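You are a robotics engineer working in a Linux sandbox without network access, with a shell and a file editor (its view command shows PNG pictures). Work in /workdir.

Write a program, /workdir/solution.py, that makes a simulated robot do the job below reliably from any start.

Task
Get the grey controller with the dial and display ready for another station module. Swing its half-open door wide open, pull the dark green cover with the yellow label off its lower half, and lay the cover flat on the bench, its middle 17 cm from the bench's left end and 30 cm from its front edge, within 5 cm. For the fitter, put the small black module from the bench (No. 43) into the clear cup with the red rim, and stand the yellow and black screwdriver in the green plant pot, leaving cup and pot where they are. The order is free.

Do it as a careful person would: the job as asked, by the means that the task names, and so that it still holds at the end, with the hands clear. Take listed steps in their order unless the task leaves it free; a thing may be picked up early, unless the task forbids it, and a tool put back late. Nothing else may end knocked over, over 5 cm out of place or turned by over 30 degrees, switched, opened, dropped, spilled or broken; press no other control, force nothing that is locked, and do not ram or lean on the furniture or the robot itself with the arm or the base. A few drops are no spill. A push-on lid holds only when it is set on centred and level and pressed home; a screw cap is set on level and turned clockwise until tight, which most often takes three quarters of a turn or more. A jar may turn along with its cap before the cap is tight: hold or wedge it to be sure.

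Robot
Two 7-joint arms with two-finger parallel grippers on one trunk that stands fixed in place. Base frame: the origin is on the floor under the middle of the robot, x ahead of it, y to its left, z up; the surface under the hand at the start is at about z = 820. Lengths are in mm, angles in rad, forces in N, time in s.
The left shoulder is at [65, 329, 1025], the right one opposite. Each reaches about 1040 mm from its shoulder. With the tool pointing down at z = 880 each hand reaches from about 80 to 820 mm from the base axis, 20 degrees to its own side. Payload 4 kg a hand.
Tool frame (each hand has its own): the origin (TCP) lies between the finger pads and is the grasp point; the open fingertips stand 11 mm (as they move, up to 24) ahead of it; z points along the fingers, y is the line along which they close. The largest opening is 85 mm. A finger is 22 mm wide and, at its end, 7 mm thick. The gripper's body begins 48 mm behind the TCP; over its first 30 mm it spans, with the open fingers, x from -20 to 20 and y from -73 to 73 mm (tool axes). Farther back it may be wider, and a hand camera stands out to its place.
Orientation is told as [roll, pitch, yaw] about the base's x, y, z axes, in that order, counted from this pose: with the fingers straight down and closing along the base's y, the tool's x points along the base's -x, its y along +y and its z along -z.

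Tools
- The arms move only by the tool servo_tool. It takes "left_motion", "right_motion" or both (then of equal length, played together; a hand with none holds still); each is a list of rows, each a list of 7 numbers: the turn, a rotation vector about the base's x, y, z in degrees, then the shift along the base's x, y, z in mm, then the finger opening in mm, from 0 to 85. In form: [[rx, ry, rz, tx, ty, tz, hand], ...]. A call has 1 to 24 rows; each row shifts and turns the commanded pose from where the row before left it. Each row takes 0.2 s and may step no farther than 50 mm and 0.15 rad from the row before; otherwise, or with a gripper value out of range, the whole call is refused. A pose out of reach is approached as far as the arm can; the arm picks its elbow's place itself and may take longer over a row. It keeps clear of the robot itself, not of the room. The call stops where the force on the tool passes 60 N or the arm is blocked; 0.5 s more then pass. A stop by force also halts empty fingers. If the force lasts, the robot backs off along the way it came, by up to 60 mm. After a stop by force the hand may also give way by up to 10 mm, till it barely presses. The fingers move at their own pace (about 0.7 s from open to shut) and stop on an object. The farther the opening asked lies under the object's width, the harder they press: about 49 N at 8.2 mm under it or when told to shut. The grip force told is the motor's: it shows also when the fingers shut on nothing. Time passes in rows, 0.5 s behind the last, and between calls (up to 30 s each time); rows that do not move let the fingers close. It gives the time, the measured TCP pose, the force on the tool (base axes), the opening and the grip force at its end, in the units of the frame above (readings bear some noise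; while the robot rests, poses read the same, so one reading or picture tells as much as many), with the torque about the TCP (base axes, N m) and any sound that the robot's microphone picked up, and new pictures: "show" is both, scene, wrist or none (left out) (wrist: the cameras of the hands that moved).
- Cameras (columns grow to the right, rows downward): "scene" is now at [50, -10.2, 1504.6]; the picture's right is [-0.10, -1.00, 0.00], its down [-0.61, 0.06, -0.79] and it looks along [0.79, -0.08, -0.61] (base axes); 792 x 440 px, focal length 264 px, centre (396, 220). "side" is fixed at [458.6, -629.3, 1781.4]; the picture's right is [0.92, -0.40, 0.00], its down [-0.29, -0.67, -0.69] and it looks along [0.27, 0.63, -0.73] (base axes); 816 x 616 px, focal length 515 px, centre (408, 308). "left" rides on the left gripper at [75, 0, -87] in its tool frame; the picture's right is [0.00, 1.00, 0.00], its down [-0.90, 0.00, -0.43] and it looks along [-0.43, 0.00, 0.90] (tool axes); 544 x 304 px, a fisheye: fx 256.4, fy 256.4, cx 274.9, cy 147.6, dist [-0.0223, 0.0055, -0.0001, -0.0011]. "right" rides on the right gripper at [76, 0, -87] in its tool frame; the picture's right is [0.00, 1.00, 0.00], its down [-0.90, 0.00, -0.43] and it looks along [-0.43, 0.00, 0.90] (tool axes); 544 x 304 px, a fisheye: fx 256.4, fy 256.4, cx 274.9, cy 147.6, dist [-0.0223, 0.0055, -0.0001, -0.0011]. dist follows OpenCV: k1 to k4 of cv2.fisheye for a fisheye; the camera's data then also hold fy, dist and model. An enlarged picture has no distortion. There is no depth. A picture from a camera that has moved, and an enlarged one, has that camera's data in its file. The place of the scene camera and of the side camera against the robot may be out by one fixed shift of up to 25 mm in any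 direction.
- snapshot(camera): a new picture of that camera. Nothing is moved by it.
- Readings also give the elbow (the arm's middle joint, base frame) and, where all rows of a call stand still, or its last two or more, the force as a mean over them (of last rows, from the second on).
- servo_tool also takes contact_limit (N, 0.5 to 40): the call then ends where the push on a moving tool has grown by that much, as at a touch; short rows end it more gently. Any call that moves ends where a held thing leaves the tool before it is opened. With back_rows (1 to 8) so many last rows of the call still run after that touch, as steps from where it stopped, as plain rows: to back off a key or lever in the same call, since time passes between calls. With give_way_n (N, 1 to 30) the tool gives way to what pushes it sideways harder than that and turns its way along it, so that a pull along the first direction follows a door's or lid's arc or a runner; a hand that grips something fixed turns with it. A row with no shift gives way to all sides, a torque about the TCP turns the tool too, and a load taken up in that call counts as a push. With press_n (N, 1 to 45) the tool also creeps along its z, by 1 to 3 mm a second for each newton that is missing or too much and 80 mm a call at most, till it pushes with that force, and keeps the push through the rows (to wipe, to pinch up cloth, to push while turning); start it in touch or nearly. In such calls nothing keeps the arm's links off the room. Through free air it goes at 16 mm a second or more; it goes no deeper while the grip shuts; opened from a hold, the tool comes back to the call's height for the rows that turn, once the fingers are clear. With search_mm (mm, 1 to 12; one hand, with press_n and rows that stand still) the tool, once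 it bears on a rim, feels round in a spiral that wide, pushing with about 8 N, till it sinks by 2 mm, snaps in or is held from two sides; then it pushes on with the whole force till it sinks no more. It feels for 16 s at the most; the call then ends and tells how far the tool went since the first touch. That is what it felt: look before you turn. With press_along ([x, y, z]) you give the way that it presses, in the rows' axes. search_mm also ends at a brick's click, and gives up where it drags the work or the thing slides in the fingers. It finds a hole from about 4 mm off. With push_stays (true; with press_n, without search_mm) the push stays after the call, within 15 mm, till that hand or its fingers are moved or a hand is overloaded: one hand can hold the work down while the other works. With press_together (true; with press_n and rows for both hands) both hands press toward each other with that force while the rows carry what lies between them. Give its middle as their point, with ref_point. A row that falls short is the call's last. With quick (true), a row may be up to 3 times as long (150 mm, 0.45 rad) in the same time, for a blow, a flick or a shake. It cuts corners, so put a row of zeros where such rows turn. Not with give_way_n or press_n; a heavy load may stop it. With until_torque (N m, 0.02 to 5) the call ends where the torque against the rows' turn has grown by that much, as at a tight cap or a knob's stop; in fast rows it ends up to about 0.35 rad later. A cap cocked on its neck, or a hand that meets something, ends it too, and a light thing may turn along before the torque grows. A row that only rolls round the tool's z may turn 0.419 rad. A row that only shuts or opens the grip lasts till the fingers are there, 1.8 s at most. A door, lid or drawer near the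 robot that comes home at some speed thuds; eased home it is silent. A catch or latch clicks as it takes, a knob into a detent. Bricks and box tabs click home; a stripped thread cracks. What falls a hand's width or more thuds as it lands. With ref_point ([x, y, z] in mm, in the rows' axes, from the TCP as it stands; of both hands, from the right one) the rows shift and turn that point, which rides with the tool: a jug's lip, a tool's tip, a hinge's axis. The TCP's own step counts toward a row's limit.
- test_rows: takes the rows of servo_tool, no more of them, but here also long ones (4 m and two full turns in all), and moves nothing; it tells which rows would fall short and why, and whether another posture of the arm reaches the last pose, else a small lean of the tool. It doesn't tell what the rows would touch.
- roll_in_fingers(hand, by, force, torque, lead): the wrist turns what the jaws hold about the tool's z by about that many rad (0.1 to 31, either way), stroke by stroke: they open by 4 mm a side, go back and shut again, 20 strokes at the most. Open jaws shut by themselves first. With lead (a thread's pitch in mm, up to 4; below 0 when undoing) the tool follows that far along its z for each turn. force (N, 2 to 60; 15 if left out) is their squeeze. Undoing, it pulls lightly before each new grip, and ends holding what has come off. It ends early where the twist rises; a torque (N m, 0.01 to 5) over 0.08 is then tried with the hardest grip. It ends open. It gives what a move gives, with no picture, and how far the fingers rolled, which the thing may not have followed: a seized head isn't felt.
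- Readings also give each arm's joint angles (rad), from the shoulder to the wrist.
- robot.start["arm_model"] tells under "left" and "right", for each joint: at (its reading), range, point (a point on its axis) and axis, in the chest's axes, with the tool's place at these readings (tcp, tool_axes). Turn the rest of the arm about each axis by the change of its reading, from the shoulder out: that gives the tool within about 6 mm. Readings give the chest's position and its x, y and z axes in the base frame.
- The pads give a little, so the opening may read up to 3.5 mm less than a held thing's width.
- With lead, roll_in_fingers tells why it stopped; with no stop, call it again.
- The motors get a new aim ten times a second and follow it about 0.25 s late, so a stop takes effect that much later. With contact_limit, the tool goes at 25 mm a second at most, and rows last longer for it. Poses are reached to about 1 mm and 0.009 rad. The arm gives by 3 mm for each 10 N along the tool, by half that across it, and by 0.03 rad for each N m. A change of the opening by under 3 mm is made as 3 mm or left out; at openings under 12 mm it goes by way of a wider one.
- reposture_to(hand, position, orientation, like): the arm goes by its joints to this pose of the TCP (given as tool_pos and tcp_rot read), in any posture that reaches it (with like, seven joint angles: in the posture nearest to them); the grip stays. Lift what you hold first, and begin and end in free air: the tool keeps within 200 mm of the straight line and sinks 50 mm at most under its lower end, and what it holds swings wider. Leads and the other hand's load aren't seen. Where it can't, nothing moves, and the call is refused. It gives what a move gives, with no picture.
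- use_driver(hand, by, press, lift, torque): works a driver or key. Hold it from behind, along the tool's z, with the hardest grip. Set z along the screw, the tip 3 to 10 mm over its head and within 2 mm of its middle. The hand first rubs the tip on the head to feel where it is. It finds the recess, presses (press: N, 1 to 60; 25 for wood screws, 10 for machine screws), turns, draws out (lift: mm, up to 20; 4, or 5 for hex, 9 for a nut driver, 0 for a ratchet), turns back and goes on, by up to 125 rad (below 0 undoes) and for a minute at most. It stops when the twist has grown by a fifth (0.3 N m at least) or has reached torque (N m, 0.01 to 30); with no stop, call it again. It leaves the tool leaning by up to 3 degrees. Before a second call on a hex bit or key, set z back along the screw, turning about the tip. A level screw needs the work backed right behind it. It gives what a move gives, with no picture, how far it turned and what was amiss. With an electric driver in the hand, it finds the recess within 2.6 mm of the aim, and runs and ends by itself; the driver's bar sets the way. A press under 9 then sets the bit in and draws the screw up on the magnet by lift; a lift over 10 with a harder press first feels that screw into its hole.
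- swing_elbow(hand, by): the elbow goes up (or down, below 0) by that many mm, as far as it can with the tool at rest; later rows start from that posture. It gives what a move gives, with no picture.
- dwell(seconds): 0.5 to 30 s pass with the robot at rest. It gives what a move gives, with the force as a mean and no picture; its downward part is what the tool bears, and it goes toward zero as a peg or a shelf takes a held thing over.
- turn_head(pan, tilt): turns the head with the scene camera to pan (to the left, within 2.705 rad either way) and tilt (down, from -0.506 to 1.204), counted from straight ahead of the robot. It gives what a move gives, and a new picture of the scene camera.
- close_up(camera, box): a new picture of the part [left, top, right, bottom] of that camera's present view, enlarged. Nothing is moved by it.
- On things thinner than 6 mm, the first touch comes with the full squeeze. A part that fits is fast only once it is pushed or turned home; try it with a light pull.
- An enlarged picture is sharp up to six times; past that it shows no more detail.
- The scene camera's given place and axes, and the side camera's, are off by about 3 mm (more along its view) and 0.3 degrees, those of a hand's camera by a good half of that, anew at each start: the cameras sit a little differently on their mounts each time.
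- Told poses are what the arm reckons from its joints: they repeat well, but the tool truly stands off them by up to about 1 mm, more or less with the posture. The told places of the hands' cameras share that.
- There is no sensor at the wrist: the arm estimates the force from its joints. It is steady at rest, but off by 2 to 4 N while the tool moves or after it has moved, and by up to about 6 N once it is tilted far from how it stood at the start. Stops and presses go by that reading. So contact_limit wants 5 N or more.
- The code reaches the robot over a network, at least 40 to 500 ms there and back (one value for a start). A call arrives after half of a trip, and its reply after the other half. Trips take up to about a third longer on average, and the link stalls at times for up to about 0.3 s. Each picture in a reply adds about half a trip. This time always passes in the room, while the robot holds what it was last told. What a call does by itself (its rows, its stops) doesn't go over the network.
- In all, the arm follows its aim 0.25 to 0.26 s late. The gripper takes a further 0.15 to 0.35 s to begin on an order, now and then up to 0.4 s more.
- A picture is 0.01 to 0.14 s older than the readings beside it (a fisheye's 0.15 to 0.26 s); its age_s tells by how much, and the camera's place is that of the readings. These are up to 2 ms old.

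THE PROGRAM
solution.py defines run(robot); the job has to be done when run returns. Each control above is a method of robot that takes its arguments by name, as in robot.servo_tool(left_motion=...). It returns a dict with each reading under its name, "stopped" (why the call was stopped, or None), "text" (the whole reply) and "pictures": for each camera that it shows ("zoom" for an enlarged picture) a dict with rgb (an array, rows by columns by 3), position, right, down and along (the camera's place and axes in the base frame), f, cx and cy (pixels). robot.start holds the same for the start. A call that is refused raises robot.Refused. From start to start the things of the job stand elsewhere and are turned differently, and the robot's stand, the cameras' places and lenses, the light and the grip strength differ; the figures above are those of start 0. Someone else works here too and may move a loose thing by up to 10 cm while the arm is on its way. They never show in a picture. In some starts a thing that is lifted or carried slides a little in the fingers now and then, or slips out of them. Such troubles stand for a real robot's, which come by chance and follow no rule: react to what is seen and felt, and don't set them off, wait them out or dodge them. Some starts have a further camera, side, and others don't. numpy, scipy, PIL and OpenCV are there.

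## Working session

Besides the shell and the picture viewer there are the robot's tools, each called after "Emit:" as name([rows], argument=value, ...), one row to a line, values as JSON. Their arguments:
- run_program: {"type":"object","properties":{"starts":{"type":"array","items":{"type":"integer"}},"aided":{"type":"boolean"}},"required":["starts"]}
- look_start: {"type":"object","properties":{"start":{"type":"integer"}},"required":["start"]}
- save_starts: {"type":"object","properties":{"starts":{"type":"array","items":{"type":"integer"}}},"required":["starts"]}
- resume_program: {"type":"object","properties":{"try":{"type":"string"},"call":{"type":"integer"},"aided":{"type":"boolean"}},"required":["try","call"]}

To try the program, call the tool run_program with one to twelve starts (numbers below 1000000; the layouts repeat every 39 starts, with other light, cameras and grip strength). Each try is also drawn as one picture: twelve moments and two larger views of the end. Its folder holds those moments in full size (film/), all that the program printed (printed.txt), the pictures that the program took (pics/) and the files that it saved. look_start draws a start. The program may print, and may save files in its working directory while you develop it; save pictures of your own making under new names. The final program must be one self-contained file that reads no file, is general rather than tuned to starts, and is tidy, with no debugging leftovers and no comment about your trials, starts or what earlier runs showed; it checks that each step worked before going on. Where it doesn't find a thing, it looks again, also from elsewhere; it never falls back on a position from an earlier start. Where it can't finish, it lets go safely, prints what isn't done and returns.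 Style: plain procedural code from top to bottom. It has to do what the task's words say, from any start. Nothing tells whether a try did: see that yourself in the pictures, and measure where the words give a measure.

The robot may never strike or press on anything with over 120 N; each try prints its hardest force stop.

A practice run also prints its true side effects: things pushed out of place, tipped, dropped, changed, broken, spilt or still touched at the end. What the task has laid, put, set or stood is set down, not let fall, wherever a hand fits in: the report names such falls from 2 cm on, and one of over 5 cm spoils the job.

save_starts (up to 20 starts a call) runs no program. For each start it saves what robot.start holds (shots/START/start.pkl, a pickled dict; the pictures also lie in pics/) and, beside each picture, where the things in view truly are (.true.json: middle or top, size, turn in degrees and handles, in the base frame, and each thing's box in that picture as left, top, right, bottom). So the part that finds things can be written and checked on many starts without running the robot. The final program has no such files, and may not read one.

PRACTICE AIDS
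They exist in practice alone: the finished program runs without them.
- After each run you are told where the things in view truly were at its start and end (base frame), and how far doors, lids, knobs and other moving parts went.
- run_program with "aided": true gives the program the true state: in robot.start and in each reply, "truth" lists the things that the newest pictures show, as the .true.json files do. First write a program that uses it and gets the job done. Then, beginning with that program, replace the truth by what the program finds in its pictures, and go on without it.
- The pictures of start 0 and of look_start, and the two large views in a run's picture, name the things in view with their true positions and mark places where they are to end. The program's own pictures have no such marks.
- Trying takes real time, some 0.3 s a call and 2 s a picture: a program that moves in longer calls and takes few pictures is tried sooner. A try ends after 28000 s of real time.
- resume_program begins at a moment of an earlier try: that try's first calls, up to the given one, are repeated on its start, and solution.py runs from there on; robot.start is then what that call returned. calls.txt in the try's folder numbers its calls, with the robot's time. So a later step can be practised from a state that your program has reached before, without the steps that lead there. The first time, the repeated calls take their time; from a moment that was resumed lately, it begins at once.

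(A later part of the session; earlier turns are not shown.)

```bash
cd /workdir && cat src/c_camera.py src/d_find.py
```

```text
# ---------------------------------------------------------------- cameras

def project(picture, points):
    """The columns and rows at which a picture shows points."""
    offsets = points - picture["position"]
    across = np.stack([offsets @ picture["right"], offsets @ picture["down"]], -1)
    depth = (offsets @ picture["along"])[..., None]
    if picture.get("model") == "fisheye":
        radius = np.linalg.norm(across, axis=-1, keepdims=True) + 1e-9
        angle = np.arctan2(radius, depth)
        scale = angle * np.polyval([*picture["dist"][::-1], 1], angle ** 2) / radius
    else:
        scale = 1 / np.maximum(depth, 1)
    return [picture["cx"] - 0.5, picture["cy"] - 0.5] + picture["f"] * scale * across


def sampled(picture, values, places):
    """What a map of a picture's size holds where the picture shows a grid of places."""
    return cv2.remap(values.astype(np.float32), project(picture, places).astype(np.float32), None, cv2.INTER_LINEAR)


def sight_line(picture, pixel):
    """The direction in which a picture without distortion looks at a pixel."""
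    return unit(picture["f"] * picture["along"] + (pixel[0] + 0.5 - picture["cx"]) * picture["right"]
                + (pixel[1] + 0.5 - picture["cy"]) * picture["down"])


def learn_colour_casts(places):
    """Notes for each camera the gains that give wood its usual hue, from places on the bench."""
    for camera in ("scene", *HANDS):
        picture = state["robot"].start["pictures"][camera]
        colours = sampled(picture, picture["rgb"], places)
        brightest = colours.max(2)
        wood = colours[(brightest > 0.6 * np.percentile(brightest, 97)) & (brightest < 248)]
        if len(wood) > 50:
            gains[camera] = WOOD / WOOD[1] / np.median(wood / (wood[:, 1:2] + 0.1), 0)


def corrected(picture, camera):
    """A picture without its camera's colour cast and, for the head, with the camera's true place."""
    return dict(picture, rgb=(picture["rgb"] * gains.get(camera, 1.0)).astype(np.float32),
                position=picture["position"] + state["head shift"] * (camera == "scene"))


def look(camera):
    return corrected(call("snapshot", camera=camera)["pictures"][camera], camera)


def face(point):
    """Turns the head to a point and gives its picture."""
    way = point - state["robot"].start["pictures"]["scene"]["position"] * UP
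    tilt = min(np.arctan2(-way[2], np.hypot(*way[:2])), 1.2)
    reply = call("turn_head", pan=float(np.arctan2(way[1], way[0])), tilt=float(tilt))
    return corrected(reply["pictures"]["scene"], "scene")


def enlarge(camera, picture, points):
    """A close-up that shows these points, given the camera's present picture."""
    size = np.array(picture["rgb"].shape[1::-1])
    pixels = project(picture, points)
    low = np.clip(pixels.min(0), 0, size - 30)
    high = np.clip(pixels.max(0), low + 30, size)
    reply = call("close_up", camera=camera, box=[*map(int, low), *map(int, high)])
    return corrected(reply["pictures"]["zoom"], camera)


def ramp(values, none, full):
    return np.clip((values - none) / (full - none), 0, 1)


def tints(picture):
    """Maps, from 0 to 1, of how each pixel differs from the bench's wood around it."""
    if "tints" not in picture:
        rgb = cv2.GaussianBlur(picture["rgb"].astype(np.float32), (0, 0), 0.6) + 10
        red, green, blue = cv2.split(rgb)
        chroma = np.log(np.dstack([red / green, green / blue]))
        woody = (np.abs(chroma + np.diff(np.log(WOOD + 10))) < [0.16, 0.13]).all(2) & (green > 70)
        usual = np.median(rgb[woody], 0) if woody.any() else WOOD
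        woody = (np.abs(chroma + np.diff(np.log(usual))) < [0.06, 0.09]).all(2) & (green > 0.45 * usual[1])
        weighted = np.dstack([rgb, np.ones_like(red)]) * woody[..., None]
        nearby = cv2.blur(cv2.blur(weighted, (61, 61)), (61, 61)) + 0.02 * np.append(usual, 1)
        wood = nearby[..., :3] / nearby[..., 3:]
        against = np.log(rgb / wood)
        brightness = red / wood[..., 0]
        warmth = ramp((red - blue) / (wood[..., 0] - wood[..., 2]), 0.4, 0.7)
        greenness = ramp(np.log(green / np.maximum(red, blue)), 0.15, 0.35)
        picture["tints"] = {
            "light": (red / np.percentile(red, 90)) ** 2,
            "warm": warmth,
            "bare": (np.abs(against) < 0.3).all(2) & ((warmth > 0.5) | (brightness > 0.95)),
            "dark": ramp(brightness, 0.78, 0.58) * (1 - warmth) * (1 - greenness) * ramp(blue / red, 1.6, 1.3),
            "green": greenness,
            "yellow": ramp(against[..., 1] - against[..., 2], 0.1, 0.25) * (red > 0.9 * green) * (brightness > 0.4),
            "glare": (green > 245) & (against[..., 1] > 0.15),
            "red": ramp(against @ [1, -1.54, 0.54], 0.03, 0.15),
        }
    return picture["tints"]


def from_above(picture, tint, window, height):
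    """A tint's map as seen from above on a level plane, 1 mm a pixel, and each pixel's place."""
    places = level_grid(window, height)
    return sampled(picture, tints(picture)[tint], places), places


def patches(mask, least=1):
    """The rows and columns of each connected patch of a mask, the largest first."""
    found = ndimage.value_indices(ndimage.label(mask)[0], ignore_value=0).values()
    return sorted((patch for patch in found if len(patch[0]) >= least), key=lambda patch: -len(patch[0]))


def tidied(mask, gap, thinnest):
    """A mask with its small gaps closed and its thin parts removed."""
    mask = mask.astype(np.uint8)
    for step, size in ((cv2.MORPH_CLOSE, gap), (cv2.MORPH_OPEN, thinnest)):
        mask = cv2.morphologyEx(mask, step, cv2.getStructuringElement(cv2.MORPH_ELLIPSE, (size, size)))
    return mask


def footprint(places):
    """The middle, length, width and bearing of the least level rectangle round some places."""
    middle, sides, angle = cv2.minAreaRect(places[:, :2].astype(np.float32))
    return np.array([*middle, places[0, 2]]), max(sides), min(sides), angle + 90 * (sides[1] > sides[0])


def covered(picture, sums, points):
    """The total of a map, given summed along its rows, inside the outline of points; and that area."""
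    corners = cv2.convexHull(project(picture, points).astype(np.float32))[:, 0].astype(float)
    top = corners[:, 1].argmin()
    corners = np.vstack([corners[top:], corners[:top + 1]])
    bottom, height = corners[:, 1].argmax(), np.ptp(corners[:, 1])
    rows = corners[0, 1] + height * np.linspace(0.005, 0.995, 100)
    ends = np.array([np.interp(rows, *side.T[::-1]) for side in (corners[:bottom + 1], corners[bottom:][::-1])])
    values = ndimage.map_coordinates(sums, [[rows, rows], np.clip(ends - 0.5, 0, sums.shape[1] - 1)], order=1)
    return height * np.mean(values[0] - values[1]), height * np.mean(ends[0] - ends[1])


def share_of(picture, tint, points):
    """The mean of a tint inside the outline of some points."""
    total, area = covered(picture, np.cumsum(tints(picture)[tint], 1, dtype=float), points)
    return total / area


def fit_outline(picture, parts, pose_of, guesses, steps):
    """Fits a thing's convex parts, each given as (points, map of what speaks for it), to a picture.

    Gives the pose, the total that its parts cover and each part's mean.
    """
    summed = [(points, np.cumsum(weights, 1, dtype=float)) for points, weights in parts]

    def shares(values):
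        return np.array([covered(picture, sums, placed(points, pose_of(values))) for points, sums in summed])

    def misfit(values):
        return -shares(values)[:, 0].sum()

    first = np.array(min(guesses, key=misfit), float)
    options = {"initial_simplex": np.vstack([first, first + np.diag(steps)]), "xatol": 0.1, "fatol": np.inf}
    best = optimize.minimize(misfit, first, method="Nelder-Mead", options=options).x
    totals, areas = shares(best).T
    return pose_of(best), totals.sum(), totals / areas


# ---------------------------------------------------------------- the things

# The cover, from the middle of its face: x to the right, y up, z out of the face.
COVER = block([-106, -52.5, -3], [106, 52.5, 0])
COVER_LABEL = block([-14, 30.8, 0], [86, 46.2, 0])
COVER_LOGO = block([36.7, -45, 0], [49.3, -32.4, 0])
COVER_FIN = np.array([0, -24.5, 0])
DOOR_HINGE = np.array([-190, 0, 4])
# The module, from its middle: x toward its label's end, z up through its ridge.
MODULE = block([-22, -11, -13], [22, 11, 9.5])
MODULE_LABEL = block([4.5, -8.5, 9.5], [18, 8.5, 9.5])
MODULE_RIDGE = np.array([-2.2, 0, 9.5])
# The screwdriver, from the middle of its black grip: z toward its tip.
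DRIVER_GRIP = rings((-33, 16), (8, 16), (33, 12))
DRIVER_CAP = rings((-49, 10), (-44, 15), (-34, 16))
DRIVER_NECK = rings((34, 12), (50, 13), (55, 10))
DRIVER_SHAFT = rings((58, 3), (166, 3))
DRIVER_TIP = 166.0
POT = rings((0, 46), (104, 62), (120, 65))
CUP_HEIGHT, CUP_RADIUS = 95.0, 40.0
SHAPES = {"cup": rings((0, 31), (CUP_HEIGHT, CUP_RADIUS)), "pot": POT, "module": MODULE,
          "cover": np.linspace(COVER[[1, 3, 7, 5]], COVER[[3, 7, 5, 1]], 8, endpoint=False).reshape(-1, 3),
          "screwdriver": rings((-45, 16), (0, 16), (55, 13), (110, 3), (DRIVER_TIP, 3))[::5]}


def around(place, reach):
    return place[:2] - reach, place[:2] + reach


def find_bench(picture):
    """The pose of the bench top's front left corner, x along its left end, or None."""
    light, places = from_above(picture, "light", ([100, -600], [800, 700]), BENCH_Z)
    rise_ahead, rise_left = np.gradient(cv2.GaussianBlur(light, (0, 0), 2))
    edges = [(places[step > 0.02], step[step > 0.02].clip(0, 0.06)) for step in (rise_ahead, -rise_left)]
    fits = []
    for axes in turn(UP, np.arange(-20, 20, 0.2)):
        votes = [np.convolve(np.bincount((spots @ across + 1000.5).astype(int), steps, 3000), np.hanning(9), "same")
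                 for (spots, steps), across in zip(edges, axes.T)]
        fits.append((np.max(votes, 1), (axes @ [*(np.argmax(votes, 1) - 1000), BENCH_Z], axes)))
    strengths, corner = max(fits, key=lambda fit: fit[0].sum())
    note("bench", strengths)
    return corner if strengths.min() > 30 else None


def cover_marks(picture):
    """The pixels of the yellow patches in a picture, and those of the teal ones."""
    red, green, blue = cv2.split(cv2.GaussianBlur(picture["rgb"].astype(np.float32), (0, 0), 0.7))
    marks = []
    for strength in (np.minimum(red, green) - 1.3 * blue, np.minimum(green, blue) - 1.3 * red):
        peak = cv2.dilate(strength, np.ones((11, 11)))
        mask = tidied((strength > peak / 2) & (peak > 22), 5, 1)
        marks.append([np.column_stack(patch[::-1]) for patch in patches(mask, 30)[:25]])
    return marks


def outline_measures(pixels):
    """An outline's centre, and its half length along columns and rows if it lies about level."""
    moments = cv2.moments(cv2.convexHull(pixels.astype(np.float32)))
    column, row, wide, skew = np.array([moments[key] for key in ("m10", "m01", "mu20", "mu11")]) / (moments["m00"] + 1e-6)
    return np.array([column, row, np.sqrt(3 * wide), skew * np.sqrt(3 / (wide + 1e-6))])


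def guess_covers(picture, axes):
    """Rough poses of an upright cover with these axes: one for each yellow strip on a dark ground."""
    guesses = []
    for pixels in cover_marks(picture)[0]:
        column, row, half_length, _ = outline_measures(pixels)
        sight = sight_line(picture, (column, row))
        label = COVER_LABEL - COVER_LABEL.mean(0)
        at_a_metre = outline_measures(project(picture, placed(label, (picture["position"] + 1000 * sight, axes))))
        distance = 1000 * at_a_metre[2] / (half_length + 0.5)
        pose = (picture["position"] + distance * sight - axes @ COVER_LABEL.mean(0), axes)
        ground = cv2.getRectSubPix(picture["rgb"], (5, 5), project(picture, pose[0]).tolist())
        if 500 < distance < 1500 and np.ptp(pixels[:, 1]) < 0.7 * half_length and ground.mean() < 90:
            guesses.append(pose)
    return guesses


def find_cover(picture, guess, free_to_tip=False):
    """The cover's pose near a guess, from its label and logo in a close-up, or None."""
    def pose_of(values):
        return guess[0] + values[:3], guess[1] @ Rotation.from_rotvec(values[3:], degrees=True).as_matrix()

    def misfit(values, seen):
        label, logo = (outline_measures(project(picture, placed(mark, pose_of(values)))) for mark in (COVER_LABEL, COVER_LOGO))
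        return np.r_[(np.r_[label, logo[:2]] - seen) * 50 / seen[2], values[3:] * [0.01 if free_to_tip else 1, 1, 1]]

    labels, logos = cover_marks(picture)
    fits = [optimize.least_squares(misfit, np.ones(6), diff_step=0.01, max_nfev=30,
                                   args=[np.r_[outline_measures(label) + [0, 0, 0.5, 0], outline_measures(logo)[:2]]])
            for label in labels[:4] for logo in logos[:4]]
    fits = [fit for fit in fits if fit.cost < 4 and np.linalg.norm(fit.x[:3]) < 150]
    return pose_of(min(fits, key=lambda fit: fit.cost).x) if fits else None


def find_laid_cover(picture, window):
    """The pose of the cover if it lies on the bench with its label up, or None."""
    dark, places = from_above(picture, "dark", window, BENCH_Z + 3)
    yellow = from_above(picture, "yellow", window, BENCH_Z + 3)[0]
    for patch in patches(tidied(dark > 0.5, 23, 61), 14000):
        middle, length, width, yaw = footprint(places[patch])
        for axes in turn(UP, [yaw, yaw + 180]):
            spots = placed(np.linspace([0, 38.5, 0], [80, 38.5, 0], 30), (middle, axes)) - places[0, 0]
            labelled = ndimage.map_coordinates(cv2.dilate(yellow, np.ones((9, 9))), spots.T[:2], order=1).mean() > 0.6
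            if labelled and 185 < length < 250 and 80 < width < 140:
                tint = tints(picture)
                parts = [(COVER, 2 * (tint["dark"] + tint["yellow"]) - 1), (COVER_LABEL, 6 * tint["yellow"] - 3)]
                return fit_outline(picture, parts, lambda v: (middle + [v[0], v[1], 0], turn(UP, v[2]) @ axes),
                                   [[0, 0, 0]], [3, 3, 2])[0]
    return None


def door_pose(mount, angle):
    """The door's pose at the height of the cover's middle: x from the hinge outward, y to its outside."""
    yaw = bearing(mount[1][:, 0]) - angle
    return placed(DOOR_HINGE, mount), np.column_stack([heading(yaw), heading(yaw - 90), -UP])


def find_door(picture, mount):
    """How many degrees the door is open, from the white sheet inside it, or None."""
    light = np.log(cv2.GaussianBlur(picture["rgb"].min(2).astype(np.float32), (0, 0), 0.7) + 10)

    def border(margin):
        near, far, top, bottom = 25.5 - margin, 208 + margin, -130.5 - margin, 10 + margin
        corners = np.array([[near, 15, top], [far, 15, top], [far, 15, bottom], [near, 15, bottom]])
        return np.linspace(corners, np.roll(corners, 1, 0), 20).reshape(-1, 3)

    def contrast(angle):
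        bands = np.array([border(margin) for margin in (-1, -3, -5, -7, 1, 3, 5, 7)])
        values = sampled(picture, light, placed(bands, door_pose(mount, angle)))
        return np.clip(values[:4] - values[4:], -0.4, 0.4).mean()

    angle = max(np.arange(30, 171, 0.5), key=contrast)
    return angle if contrast(angle) > 0.15 else None


def find_cup(picture, window):
    """The pose of the foot of the cup with the red rim, or None."""
    red, places = from_above(picture, "red", window, BENCH_Z + CUP_HEIGHT - 3)
    off_rim = np.hypot(*np.mgrid[-52:53, -52:53]) - (CUP_RADIUS - 0.7)
    rim, beside = np.exp(-(off_rim / 1.8) ** 2), np.exp(-((np.abs(off_rim) - 9) / 2) ** 2)
    match = cv2.filter2D(red, -1, rim / rim.sum() - beside / beside.sum(), borderType=cv2.BORDER_CONSTANT)
    best = np.unravel_index(match.argmax(), match.shape)
    note("cup", match[best])
    return (np.array([*places[best][:2], BENCH_Z]), np.eye(3)) if match[best] > 0.2 else None


def find_pot(picture, window):
    """The pose of the green pot's foot, or None."""
    green, places = from_above(picture, "green", window, BENCH_Z + 70)
    tint = tints(picture)
    weights = tint["green"] - tint["warm"] * (1 - tint["yellow"])
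    for patch in patches(tidied(green > 0.5, 9, 15), 6000)[:3]:
        pose, _, means = fit_outline(picture, [(POT, weights)], lambda v: (np.array([*v, BENCH_Z]), np.eye(3)),
                                     [places[patch].mean(0)[:2]], [10, 10])
        note("pot", means)
        if means[0] > 0.45:
            return pose
    return None


def find_screwdriver(picture, window, pot=None):
    """The screwdriver's pose, lying on the bench or leaning on the pot's rim, or None."""
    def lying(values):
        return np.array([*values[:2], BENCH_Z + 15.5]), axes_from(heading(values[2]), UP)

    def standing(values):
        axes = leaning(values[0], np.clip(values[1], 8, 45))
        at_rim = pot[0] + [*np.clip(values[2:], -6, 6), 118] - 61 * heading(values[0]) + 13 * axes[:, 0]
        return backed((at_rim, axes), DRIVER_TIP + (at_rim[2] - BENCH_Z - 2) / axes[2, 2])

    tint = tints(picture)
    bright = np.maximum(tint["yellow"], 0.9 * tint["glare"])
    black = 0.2 + (0.1 + 0.7 * tint["dark"] - 1.3 * np.maximum(tint["warm"], tint["green"])) * (1 - bright)
    yellow = 2 * bright - 1 + tint["dark"]
    shaft_width = 3 + int(12 * picture["f"] / (picture["position"][2] - BENCH_Z))
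    thin = 3.0 * tidied(tint["bare"], shaft_width, 1) - 4 * tint["bare"]
    parts = [(DRIVER_GRIP, black), (DRIVER_CAP, yellow), (DRIVER_NECK, yellow), (DRIVER_SHAFT, thin)]
    seen, places = from_above(picture, "yellow", window, BENCH_Z + 15.5)
    fits = []
    for patch in patches(tidied(seen > 0.5, 7, 5), 120):
        middle, length, _, _ = footprint(places[patch])
        for to_grip in (41, -45) if length < 60 else ():
            guesses = [[*(middle + to_grip * heading(way))[:2], way] for way in range(0, 360, 3)]
            fits.append(fit_outline(picture, parts, lying, guesses, [4, 4, 3]))
    fits.sort(key=lambda fit: -fit[1])
    if pot is not None:
        guesses = [[way, lean, 0, 0] for way in range(0, 360, 10) for lean in (15, 25, 38)]
        fit = fit_outline(picture, parts[:3], standing, guesses, [6, 4, 2, 2])
        fits.insert(sum(other[1] > 1.5 * fit[1] for other in fits), fit)
    for pose, _, means in fits:
        ends = [share_of(picture, "yellow", placed(part, pose)) for part in (DRIVER_CAP, DRIVER_NECK)]
        note("driver", pose[0], means, np.array(ends))
        if means[0] > 0.22 and sum(ends) > 0.35:
            return pose
    return None


def guess_modules(picture, window):
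    """The places of dark patches of about the module's size."""
    dark, places = from_above(picture, "dark", window, BENCH_Z + 14)
    prints = [footprint(places[patch]) for patch in patches(tidied(dark > 0.5, 5, 11), 350)]
    return [middle for middle, length, width, _ in prints if length < 90 and width < 65]


def find_module(picture, guess):
    """The module's pose near a place, on its foot or tumbled, and how well that fits, up to 1."""
    tint = tints(picture)
    body = 0.2 + 0.8 * tint["dark"] - 1.2 * np.maximum(tint["warm"], tint["green"]) * (1 - tint["dark"])
    label = 1 - 1.5 * tint["dark"] - 2 * tint["warm"]
    fits = []
    for height, tipped, parts in ((22, turn([0, 1, 0], 90), [(MODULE, body)]),
                                  (11, turn([1, 0, 0], 90), [(MODULE, body)]),
                                  (17, turn([0, 1, 0], -10), [(MODULE, body), (MODULE_LABEL, label)])):
        guesses = [[*(guess[:2] + shift), yaw] for yaw in range(0, 360, 20) for shift in itertools.product((-6, 0, 6), repeat=2)]
        fits.append(fit_outline(picture, parts, lambda v: (np.array([*v[:2], BENCH_Z + height]), turn(UP, v[2]) @ tipped),
                                guesses, [3, 3, 8]))
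        guess = fits[-1][0][0]
    pose, _, means = max(fits, key=lambda fit: fit[1])
    inside, nearby = (scale ** 2 * share_of(picture, "dark", placed(scale * MODULE, pose)) for scale in (1.1, 2))
    note("module", pose[0], [(round(f[1]), f[2]) for f in fits], round(nearby - inside, 2))
    return pose, min(*means, 0.7) - 1.5 * (nearby - inside)
```

```bash
cd /workdir && cat src/e_survey.py
```

```text
# ---------------------------------------------------------------- looking round

def on_bench(from_front, from_left, height=0.0):
    return placed([from_front, -from_left, height], things["bench"])


def bench_yaw():
    return bearing(things["bench"][1][:, 0])


def work_area():
    """The part of the bench top within the arms' reach."""
    corner = things["bench"][0]
    return np.array([corner[0], -680]), np.array([870, corner[1] + 15])


def remember(name, pose):
    """Notes where a loose thing is, or with None that this isn't known."""
    things[name] = pose
    room.pop(name, None)
    if pose is not None:
        points = placed(SHAPES[name], pose)
        middle, length, width, yaw = footprint(points)
        middle[2], half_height = (points[:, 2].min() + points[:, 2].max()) / 2, np.ptp(points[:, 2]) / 2
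        radius = 0 if name == "cover" else width / 2
        room[name] = solid(middle, [length / 2 - radius, width / 2 - radius, half_height], yaw, radius)


def remember_fixtures(door_angle, door_margin=25):
    """Notes the room that the bench, the board behind it and the controller's door take up."""
    door = door_pose(things["mount"], door_angle)
    room["bench"] = solid(on_bench(400, 800, -400), [400, 800, 400], bench_yaw())
    room["board"] = solid(placed([450, 0, -90], things["mount"]), [105, 800, 400], bench_yaw())
    room["door"] = solid(placed([152, 0, -54], door), [155, door_margin, 125], bearing(door[1][:, 0]))


def park():
    """Takes both arms aside. Tells whether they got there."""
    def parked(hand):
        return np.abs(reading(hand, "joint angles") - PARKED).max() < 0.3

    for hand in 3 * HANDS:
        if not parked(hand) and not take_posture(hand, PARKED):
            move(hand, [raised(backed(tool_pose(hand), 40), 30)], 15)
    return all(map(parked, HANDS))


def reach(options, touching=(), watched=None):
    """Brings an arm to the start of the best of some routes. Gives that option and the hand, or None."""
    options = list(options)
    for _ in range(3):
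        choice = choose(options, touching, watched=watched)
        if choice is None:
            break
        option, hand, posture = choice
        start = option[1][0]
        take_posture(hand, posture)
        if np.linalg.norm(tool_pose(hand)[0] - start[0]) < 150 and choose([option], touching, hand):
            if is_near(tool_pose(hand), start, 3, 2) or move(hand, [start]):
                return option, hand
        options = [other for other in options if not is_near(other[1][0], start, 1, 1)]
        park()
    return None


def first_found(finds):
    return next((find for find in finds if find is not None), None)


def head_close_up(place, half_size):
    return enlarge("scene", face(place), place + block([-half_size] * 3, [half_size] * 3))


def look_for_bench():
    return first_found(find_bench(face(np.array([x, y, BENCH_Z]))) for x, y in ((450, 0), (350, 150), (350, -150)))


def look_for_mount():
    """The pose of the cover on the controller, as the head sees it, or None."""
    axes = axes_from(-heading(bench_yaw()), heading(bench_yaw() - 90))
    for from_left in (320, 0, 700):
        place = on_bench(700, from_left, 400)
        picture = face(place)
        for guess in guess_covers(enlarge("scene", picture, place + block([0, -380, -220], [0, 380, 220])), axes):
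            pose = find_cover(enlarge("scene", picture, placed(1.2 * COVER, guess)), guess)
            if pose is not None:
                return pose
    return None


def controller_views(mount):
    """Yields hands and their pictures of the controller and the inside of its door."""
    for distance in (225, 290):
        there = reach((abs(way - 30) / 10, [backed((placed([-40, 0, 0], mount) + 40 * UP, leaning(bench_yaw() + way, 100)), distance)])
                      for way in (10, 20, 30, 40, 50))
        if there:
            yield there[1], look(there[1])
        park()


def get_bearings():
    """Finds the bench, the controller and its door. Tells whether that worked."""
    room["trunk"] = solid([0, 0, 800], [0, 0, 800], radius=130)
    room["stand"] = solid([0, 0, 400], [160, 420, 400])
    room["unseen"] = solid([900, 0, 475], [750, 2000, 475])
    room["board"] = solid([1060, 0, 1000], [500, 2000, 1000])
    park()
    things["bench"] = look_for_bench()
    if things["bench"] is None:
        return False
    learn_colour_casts(level_grid(work_area(), BENCH_Z)[20::5, :-30:5])
    things["mount"] = by_head = look_for_mount()
    if by_head is None:
        return False
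    remember_fixtures(80, door_margin=50)
    for hand, picture in controller_views(by_head):
        by_hand = find_cover(enlarge(hand, picture, placed(1.4 * COVER, by_head)), by_head)
        if by_hand is not None:
            # A hand's camera is placed more exactly than the head's.
            state["head shift"] = by_hand[0] - by_head[0]
            state["door angle"] = find_door(picture, by_hand)
            park()
            things["mount"], things["bench"] = by_hand, look_for_bench() or things["bench"]
            del room["unseen"]
            return True
    return False


def views():
    """Yields cameras and their pictures of the bench: the head's, then the hands' from several places."""
    yield "scene", face(np.array([480, -80, BENCH_Z]))
    into_the_cup = [(things["cup"][0], 220)] if things.get("cup") else []
    for place, distance in into_the_cup + [(np.array([x, y, BENCH_Z]), 330) for x in (600, 340) for y in (150, -250)]:
        there = reach((tilt / 3 + abs(way) / 30, [backed((place, leaning(way, tilt)), distance)])
                      for way in (-60, -30, 0, 30, 60) for tilt in (10, 20, 30))
        if there:
            yield there[1], look(there[1])
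        park()


def look_for_module(camera, picture, overview):
    """The module's pose, from close-ups of what looks like it in an overview, or None."""
    def near(name, place, distance):
        return things.get(name) and np.linalg.norm((place - things[name][0])[:2]) < distance

    fits = []
    for guess in guess_modules(overview, work_area())[:8]:
        if near("cup", guess, 25):
            fits.append(((guess, np.eye(3)), 0.55))
        elif not near("screwdriver", guess, 25) and find_module(overview, guess)[1] > 0.1:
            fits.append(find_module(enlarge(camera, picture, guess + block([-50] * 3, [50] * 3)), guess))
    pose, fit = max(fits, key=lambda pair: pair[1], default=(None, 0))
    return pose if fit > 0.3 else None


def survey(*names):
    """Finds cup, pot and the things named anew, with the arms aside."""
    park()
    missing = ["cup", "pot", "screwdriver", *(set(names) - {"screwdriver"})]
    for camera, picture in views():
        overview = picture
        if camera == "scene":
            low, high = work_area()
            overview = enlarge(camera, picture, block([*low, BENCH_Z], [high[0] + 400, high[1], BENCH_Z]))
            bare, places = from_above(overview, "bare", work_area(), BENCH_Z)
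            state["free spots"] = places[::40, ::40][ndimage.distance_transform_edt(np.pad(tidied(bare > 0.5, 5, 1), 1))[1:-1:40, 1:-1:40] > 120]
        finders = {"cup": lambda: find_cup(overview, work_area()),
                   "pot": lambda: find_pot(overview, work_area()),
                   "module": lambda: look_for_module(camera, picture, overview),
                   "screwdriver": lambda: find_screwdriver(overview, work_area(), things.get("pot")),
                   "cover": lambda: find_laid_cover(overview, work_area())}
        for name in list(missing):
            pose = finders[name]()
            if pose is not None:
                remember(name, pose)
                missing.remove(name)
        if not set(missing) & {"cup", "pot", *names}:
            break
    things.update(dict.fromkeys(missing))
    park()
```

```bash
cd /workdir && cat src/f_jobs.py
```

```text
# ---------------------------------------------------------------- taking and carrying
# A hold is the tool's pose when it takes a thing; a grasp is that pose in the thing's own axes.

def holding(hand):
    return state[hand] == 0 and reading(hand, "width") > 2 and reading(hand, "finger_force") > 10


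def ease_to(hand, pose, distance, limit=8):
    """Goes to a pose, the last stretch slowly and only until a touch. Gives how far short it ended."""
    way = tool_pose(hand)[0] - pose[0]
    if np.linalg.norm(way) < distance + 5 or move(hand, [(pose[0] + distance * unit(way), pose[1])], 25):
        move(hand, [pose], 4, contact_limit=limit)
    return np.linalg.norm(tool_pose(hand)[0] - pose[0])


def let_go(hand, opening, away):
    grip(hand, np.clip(reading(hand, "width") + 6, 12, opening))
    if opening > state[hand] + 3:
        grip(hand, opening)
    move(hand, away, 15)


def downward(pose):
    """The poses for putting a thing down from above: over its place, at it, and away."""
    return [raised(pose, 45), pose, backed(pose, 60), raised(backed(pose, 60), 110)]


def neighbours(name, points):
    """For each other loose thing, its top's height and how far points are from it, seen from above."""
    return [(shape[0][2] + shape[1][2], distance_to(shape, points * [1, 1, 0] + shape[0] * UP))
            for other, shape in room.items() if other in SHAPES and other != name]


def carry_route(name, grasp, start, goal):
    """Poses that take a held thing over a goal: low as far as the way is clear, then above what stands there."""
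    load = np.vstack([(SHAPES[name] - grasp[0]) @ grasp[1], block([-20, -50, -70], [20, 50, 0])])
    halfway = Rotation.from_matrix([start[1], goal[1]]).mean().as_matrix()
    outline = np.vstack([scale * load @ axes.T for axes in (start[1], halfway, goal[1]) for scale in (1, 0.6)])
    places = np.linspace(start[0], goal[0], 25) * [1, 1, 0]
    clear, height = len(places) - 1, goal[0][2]
    for top, distances in neighbours(name, places[:, None] + outline):
        blocked = distances.min(1) < 35
        if blocked.any():
            clear = min(clear, max(blocked.argmax() - 1, 0))
            height = max(height, top + 20 - outline[:, 2].min())
    return [(places[clear] + min(start[0][2], height) * UP, start[1]), (places[clear] + height * UP, start[1]),
            (places[-1] + height * UP, goal[1])]


def deliver(name, hand, grasp, endings, touching=(), watched=None):
    """Carries a thing to the start of the best of some endings. Gives that ending, or None."""
    options = [(cost, carry_route(name, grasp, tool_pose(hand), ending[0]) + ending) for cost, ending in endings]
    choice = holding(hand) and choose(options, touching, hand, watched)
    if choice and move(hand, choice[0][1][:4], 30) and holding(hand):
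        return choice[0][1][3:]
    return None


def deliver_to(vessel, finder, name, hand, grasp, endings, touching=()):
    """Carries a thing over the cup or pot and looks whether that is still there. Gives the ending, or None."""
    for _ in range(3):
        before = things[vessel][0]
        ending = deliver(name, hand, grasp, endings(grasp), touching, before + 60 * UP)
        if ending is None:
            break
        window = around(before, 200)
        seen = vessel == "cup" and finder(look(hand), window) or finder(head_close_up(before + 60 * UP, 150), window)
        if seen is None:
            break
        remember(vessel, seen)
        if np.linalg.norm(seen[0] - before) < 18:
            return [(place + seen[0] - before, axes) for place, axes in ending]
    return None


def onto_free_spot(name, grasp):
    """Yields costs and endings that lay a thing down as it lay before, where both hands reach it."""
    place, axes = things[name]
    middle = (SHAPES[name].min(0) + SHAPES[name].max(0)) / 2
    for spot in sorted(state["free spots"], key=lambda spot: np.hypot(spot[0] - 430, spot[1]))[:12:2]:
        for yaw in range(-135, 181, 45):
            turned = turn(UP, yaw) @ axes
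            laid = np.array([*(spot - turned @ middle)[:2], place[2]]), turned
            yield np.hypot(spot[0] - 430, spot[1]) / 30 + abs(yaw) / 45, downward(compose(laid, grasp))


def approach(name, holds, endings, refind, touching=(), watched=None):
    """Brings an open hand before a thing and looks again, such that it can go on to one of the endings
    or else to where the other hand can take over. Gives the hand, the grasp and the lift, or None."""
    def options(endings):
        for cost, hold, opening, lift in holds(things[name]):
            grasp = relative(things[name], hold)
            for more, ending in endings(grasp):
                way = carry_route(name, grasp, lift[-1], ending[0])
                yield cost + more, [backed(hold, 110), hold, *lift, *way, *ending], opening, lift

    touching = [name, *touching]
    there = reach(options(endings), touching, watched)
    if there is None and things[name][0][2] < BENCH_Z + 40:
        there = reach(options(lambda grasp: onto_free_spot(name, grasp)), [name])
    if there is None:
        return None
    (_, route, opening, lift), hand = there
    grasp = relative(things[name], route[1])
    grip(hand, opening)
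    for _ in range(3):
        before, hold = things[name], compose(things[name], grasp)
        if not choose([(0, [backed(hold, 60), hold])], touching, hand) or not move(hand, [backed(hold, 60)], 20):
            break
        seen = refind(hand, before)
        if seen is None or not is_near(seen, before, 50, 25):
            break
        remember(name, seen)
        if is_near(seen, before, 10, 6):
            return hand, grasp, lift
    move(hand, [backed(tool_pose(hand), 70)], 20)
    return None


def pick_up(name, hand, grasp, widths):
    """Takes a thing just off the bench. Tells whether the hand has it."""
    opening, hold = state[hand], compose(things[name], grasp)
    if move(hand, [backed(hold, 35)], 15) and ease_to(hand, hold, 35) < 5 and widths[0] < grip(hand, 0) < widths[1]:
        del room[name]
        if move(hand, [raised(hold, 35)], 12) and holding(hand):
            return True
    let_go(hand, opening, [backed(hold, 130)])
    return False


def put_aside(name, hand, grasp):
    """Sets a thing that is still in the hand back on the bench."""
    if holding(hand):
        back = downward(compose(things[name], grasp))
        ending = deliver(name, hand, grasp, [*onto_free_spot(name, grasp), (20, back)])
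        if ending is None and holding(hand) and move(hand, carry_route(name, grasp, tool_pose(hand), back[0]), 20):
            ending = back
        if ending:
            ease_to(hand, raised(ending[1], -2), 45)
            let_go(hand, reading(hand, "width") + 20, ending[2:])
    if state[hand] == 0 and not holding(hand):
        grip(hand, 30)


def is_in(name, vessel, radius):
    """Whether a thing and its vessel were found, the thing's middle near the vessel's axis."""
    return bool(things[name] and things[vessel]) and np.linalg.norm((room[name][0] - things[vessel][0])[:2]) < radius


# ---------------------------------------------------------------- the door

def door_is_open():
    park()
    mount = things["mount"]
    state["door angle"] = angle = (
        state["door angle"] or find_door(head_close_up(placed(DOOR_HINGE + [-60, 50, 60], mount), 170), mount)
        or first_found(find_door(picture, mount) for _, picture in controller_views(mount)))
    note("door", angle)
    if angle is not None:
        remember_fixtures(angle)
    park()
    return angle is not None and angle > 150


def door_sweeps(first_angle):
    """Yields costs and routes on which shut fingertips push the door from inside, above its latch."""
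    for roll, tilt, first, last in itertools.product((45, 90), (75, 90, 105), (10, 20, 30), (10, 30)):
        sweep = []
        for angle in np.linspace(first_angle, 161, 12):
            axes = leaning(bench_yaw() + np.interp(angle, [70, 160], [first, last]), tilt) @ turn(UP, roll)
            sweep.append(backed((placed([255, 12, -105], door_pose(things["mount"], angle)), axes), TIPS))
        yield (abs(tilt - 90) + last - first + 30) / 10 + (90 - roll) / 15, [backed(sweep[0], 110), *sweep, backed(sweep[-1], 100)]


def open_door():
    there = state["door angle"] and reach(door_sweeps(state["door angle"] - 17), ["door"])
    if there:
        (_, route), hand = there
        grip(hand, 0)
        state["door angle"] = None
        if move(hand, route[1:-1], 12):
            remember_fixtures(160)
        move(hand, [backed(tool_pose(hand), 100)], 20)


# ---------------------------------------------------------------- the module

def module_is_in_cup():
    survey("module")
    return is_in("module", "cup", 30)


def module_holds(pose):
    """Yields costs, holds, openings and lifts: by the ridge if that is on top, else by the body."""
    axes = pose[1]
    for side, tilt in itertools.product((1, -1), (0, 10, -10, 20, -20, 30, -30)):
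        if axes[2, 2] > 0.9:
            spot, opening = placed(MODULE_RIDGE + [0, 0, 1.5], pose), 22
            tool = axes_from(-axes[:, 2], side * axes[:, 1])
        else:
            spot, opening = np.array([*pose[0][:2], placed(MODULE, pose)[:, 2].max() - 12]), 55
            tool = axes_from(-UP, side * axes[:, 0 if abs(axes[2, 0]) < 0.5 else 2])
        hold = backed((spot, tool @ turn([0, 1, 0], tilt)), TIPS + 0.16 * abs(tilt))
        yield tilt ** 2 / 15, hold, opening, [raised(hold, 35)]


def into_cup(grasp):
    """Yields costs and endings that take the fingers as deep into the cup as they fit."""
    mouth = things["cup"][0] + CUP_HEIGHT * UP
    outward = heading(bearing(mouth))
    for yaw, tilt in itertools.product(range(-180, 180, 30), (0, 7, 14)):
        tilted = turn(np.cross(outward, UP), tilt)
        axes = tilted @ leaning(yaw, 0)
        inside = mouth + (19 - 0.2 * tilt) * axes[:, 2] - 0.4 * tilt * outward, axes
        yield tilt ** 2 / 15, [backed((mouth, tilted @ axes), 100), backed(inside, 80), inside]


def refind_module(hand, pose):
    seen, fit = find_module(enlarge(hand, look(hand), placed(2.5 * MODULE, pose)), pose[0])
    return seen if fit > 0.25 else None


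def put_module_in_cup():
    start = things["module"] and things["cup"] and approach("module", module_holds, into_cup, refind_module, ["cup"])
    if not start:
        return
    hand, grasp, _ = start
    if pick_up("module", hand, grasp, (2, 8) if state[hand] < 30 else (15, 42)):
        ending = deliver_to("cup", find_cup, "module", hand, grasp, into_cup, ["cup"])
        if ending and move(hand, ending[1:2], 15):
            if ease_to(hand, ending[2], 80, limit=6) < 15:
                let_go(hand, max(12, reading(hand, "width") + 6), [])
            move(hand, ending[1::-1], 12)
        put_aside("module", hand, grasp)


# ---------------------------------------------------------------- the screwdriver

def screwdriver_is_in_pot():
    survey("screwdriver")
    return is_in("screwdriver", "pot", 65) and things["screwdriver"][1][2, 2] < -0.7


def screwdriver_holds(pose):
    """Yields costs, holds, openings and lifts for taking the lying screwdriver by its grip."""
    for side, tilt in itertools.product((1, -1), (0, 15, 30, -15, -30)):
        clear_of_bench = (14 - 11 * abs(np.sin(np.radians(tilt)))) / np.cos(np.radians(tilt))
        hold = backed((pose[0], leaning(bearing(pose[1][:, 2]), tilt, side)), TIPS - clear_of_bench)
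        yield abs(tilt - 5) / 8, hold, 62, [raised(hold, 35)]


def into_pot(grasp):
    """Yields costs and endings that set the tip on the pot's floor, the handle leaning toward its rim."""
    for way, roll in itertools.product(range(0, 360, 30), (0, 90, 180, 270)):
        axes = leaning(way, 22) @ turn(UP, roll)
        tip = things["pot"][0] + 4 * heading(way) + 2 * UP
        inside = compose(backed((tip, axes), DRIVER_TIP), grasp)
        fingers = inside[1][:, 2]
        if fingers[0] > -0.6 and fingers[2] < 0.2:
            away = backed(inside, 75)
            yield 2 * (roll % 180 > 0) + 1 - fingers[0], [raised(inside, 145), inside, away, raised(away, 80)]


def refind_screwdriver(hand, pose):
    return find_screwdriver(look(hand), around(pose[0], 100))


def stand_screwdriver_in_pot():
    start = things["screwdriver"] and things["pot"] and approach(
        "screwdriver", screwdriver_holds, into_pot, refind_screwdriver, watched=things["pot"][0] + 60 * UP)
    if not start:
        return
    hand, grasp, _ = start
    if pick_up("screwdriver", hand, grasp, (25, 40)):
        ending = deliver_to("pot", find_pot, "screwdriver", hand, grasp, into_pot)
        if ending:
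            if ease_to(hand, raised(ending[1], -8), 55, limit=6) < 35:
                let_go(hand, 70, ending[2:])
            else:
                move(hand, ending[:1], 15)
        put_aside("screwdriver", hand, grasp)


# ---------------------------------------------------------------- the cover

def cover_goal():
    return on_bench(300, 170, 3), turn(UP, bench_yaw() - 90)


def cover_is_laid():
    park()
    mount = things["mount"]
    if find_cover(head_close_up(mount[0], 100), mount) is not None:
        survey()
        remember("cover", mount)
        return False
    survey("cover")
    allowed = 40 if state.get("cover set down") else 20
    return bool(things["cover"]) and np.linalg.norm(things["cover"][0] - cover_goal()[0]) < allowed


def cover_holds(pose):
    """Yields costs, holds, openings and lifts for taking the cover by its fin and bringing it level."""
    fin, axes = placed(COVER_FIN, pose), axes_from(-pose[1][:, 2], pose[1][:, 1])
    if pose[1][2, 2] < 0.5:
        hold = backed((fin, axes), TIPS + 1.5)
        for height in (230, 200):
            yield (230 - height) / 5, hold, 30, [backed(hold, 50), raised(compose(cover_goal(), relative(pose, hold)), height)]
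    else:
        for roll, tilt in itertools.product((0, 180), (0, 20, -20, 35, -35)):
            hold = backed((fin, axes @ turn(UP, roll) @ turn([0, 1, 0], tilt)), TIPS + 1.5 + 0.2 * abs(tilt))
            yield roll / 30 + abs(tilt) / 5, hold, 40, [raised(hold, 35)]


def onto_goal(grasp):
    """Yields costs and endings that lay the cover at its goal, a little aside if that is clearer of things."""
    place, axes = cover_goal()
    for shift, yaw in itertools.product([np.zeros(3), *rings((0, 14), (0, 28))[::5]], range(-180, 180, 15)):
        laid = place + shift, turn(UP, yaw) @ axes
        gap = min((distances.min() for _, distances in neighbours("cover", placed(SHAPES["cover"], laid))), default=np.inf)
        if gap > 0:
            askew = min(abs(yaw), 200 - abs(yaw))
            yield askew / 15 + np.linalg.norm(shift) / 2 + 2 * max(20 - gap, 0), downward(compose(laid, grasp))


def refind_cover(hand, pose):
    seen = find_cover(enlarge(hand, look(hand), placed(COVER * [0.8, 1.3, 1] + [30, 0, 0], pose)), pose)
    label_is_hidden = tool_pose(hand)[1][:, 0] @ pose[1][:, 1] < 0.95
    return seen or (pose if label_is_hidden else None)


def lay_cover():
    start = things["cover"] and approach("cover", cover_holds, onto_goal, refind_cover, ["board"])
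    if not start:
        return
    hand, grasp, lift = start
    hold, outward = compose(things["cover"], grasp), things["cover"][1][:, 2]
    if move(hand, [backed(hold, 30)], 15) and ease_to(hand, backed(hold, -8), 40, limit=6) < 16:
        move(hand, [backed(tool_pose(hand), 1.5)], 5)
        hold = tool_pose(hand)
        if 2 < grip(hand, 0) < 9 and move(hand, [(hold[0] + 25 * outward, hold[1])], 5) and holding(hand):
            del room["cover"]
            things["cover"] = cover_goal()
            ending = move(hand, lift, 45) and deliver("cover", hand, grasp, onto_goal(grasp))
            if ending:
                ease_to(hand, raised(ending[1], -2), 50, limit=20)
                state["cover set down"] = holding(hand)
                let_go(hand, 30, ending[2:])
            put_aside("cover", hand, grasp)
            return
    let_go(hand, 30, [backed(hold, 110)])


# ---------------------------------------------------------------- the job

STEPS = {
    "swing the door wide open": (door_is_open, open_door),
    "put the module into the cup": (module_is_in_cup, put_module_in_cup),
    "stand the screwdriver in the pot": (screwdriver_is_in_pot, stand_screwdriver_in_pot),
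    "lay the cover on the bench": (cover_is_laid, lay_cover),
}


def see_to(is_done, attempt):
    """Attempts a step until it is seen to be done, a few times at most. Tells whether it is."""
    for _ in range(4):
        if is_done():
            return True
        attempt()
    return is_done()


def run(robot):
    state.update({"robot": robot, "readings": dict(robot.start), "left": 85.0, "right": 85.0, "head shift": np.zeros(3)})
    undone = list(STEPS)
    if get_bearings():
        survey()
        for _ in range(2):  # the second round checks that later steps undid nothing
            undone = [step for step in STEPS if not see_to(*STEPS[step])]
    print("Not done: " + "; ".join(undone) if undone else "All done.")
```

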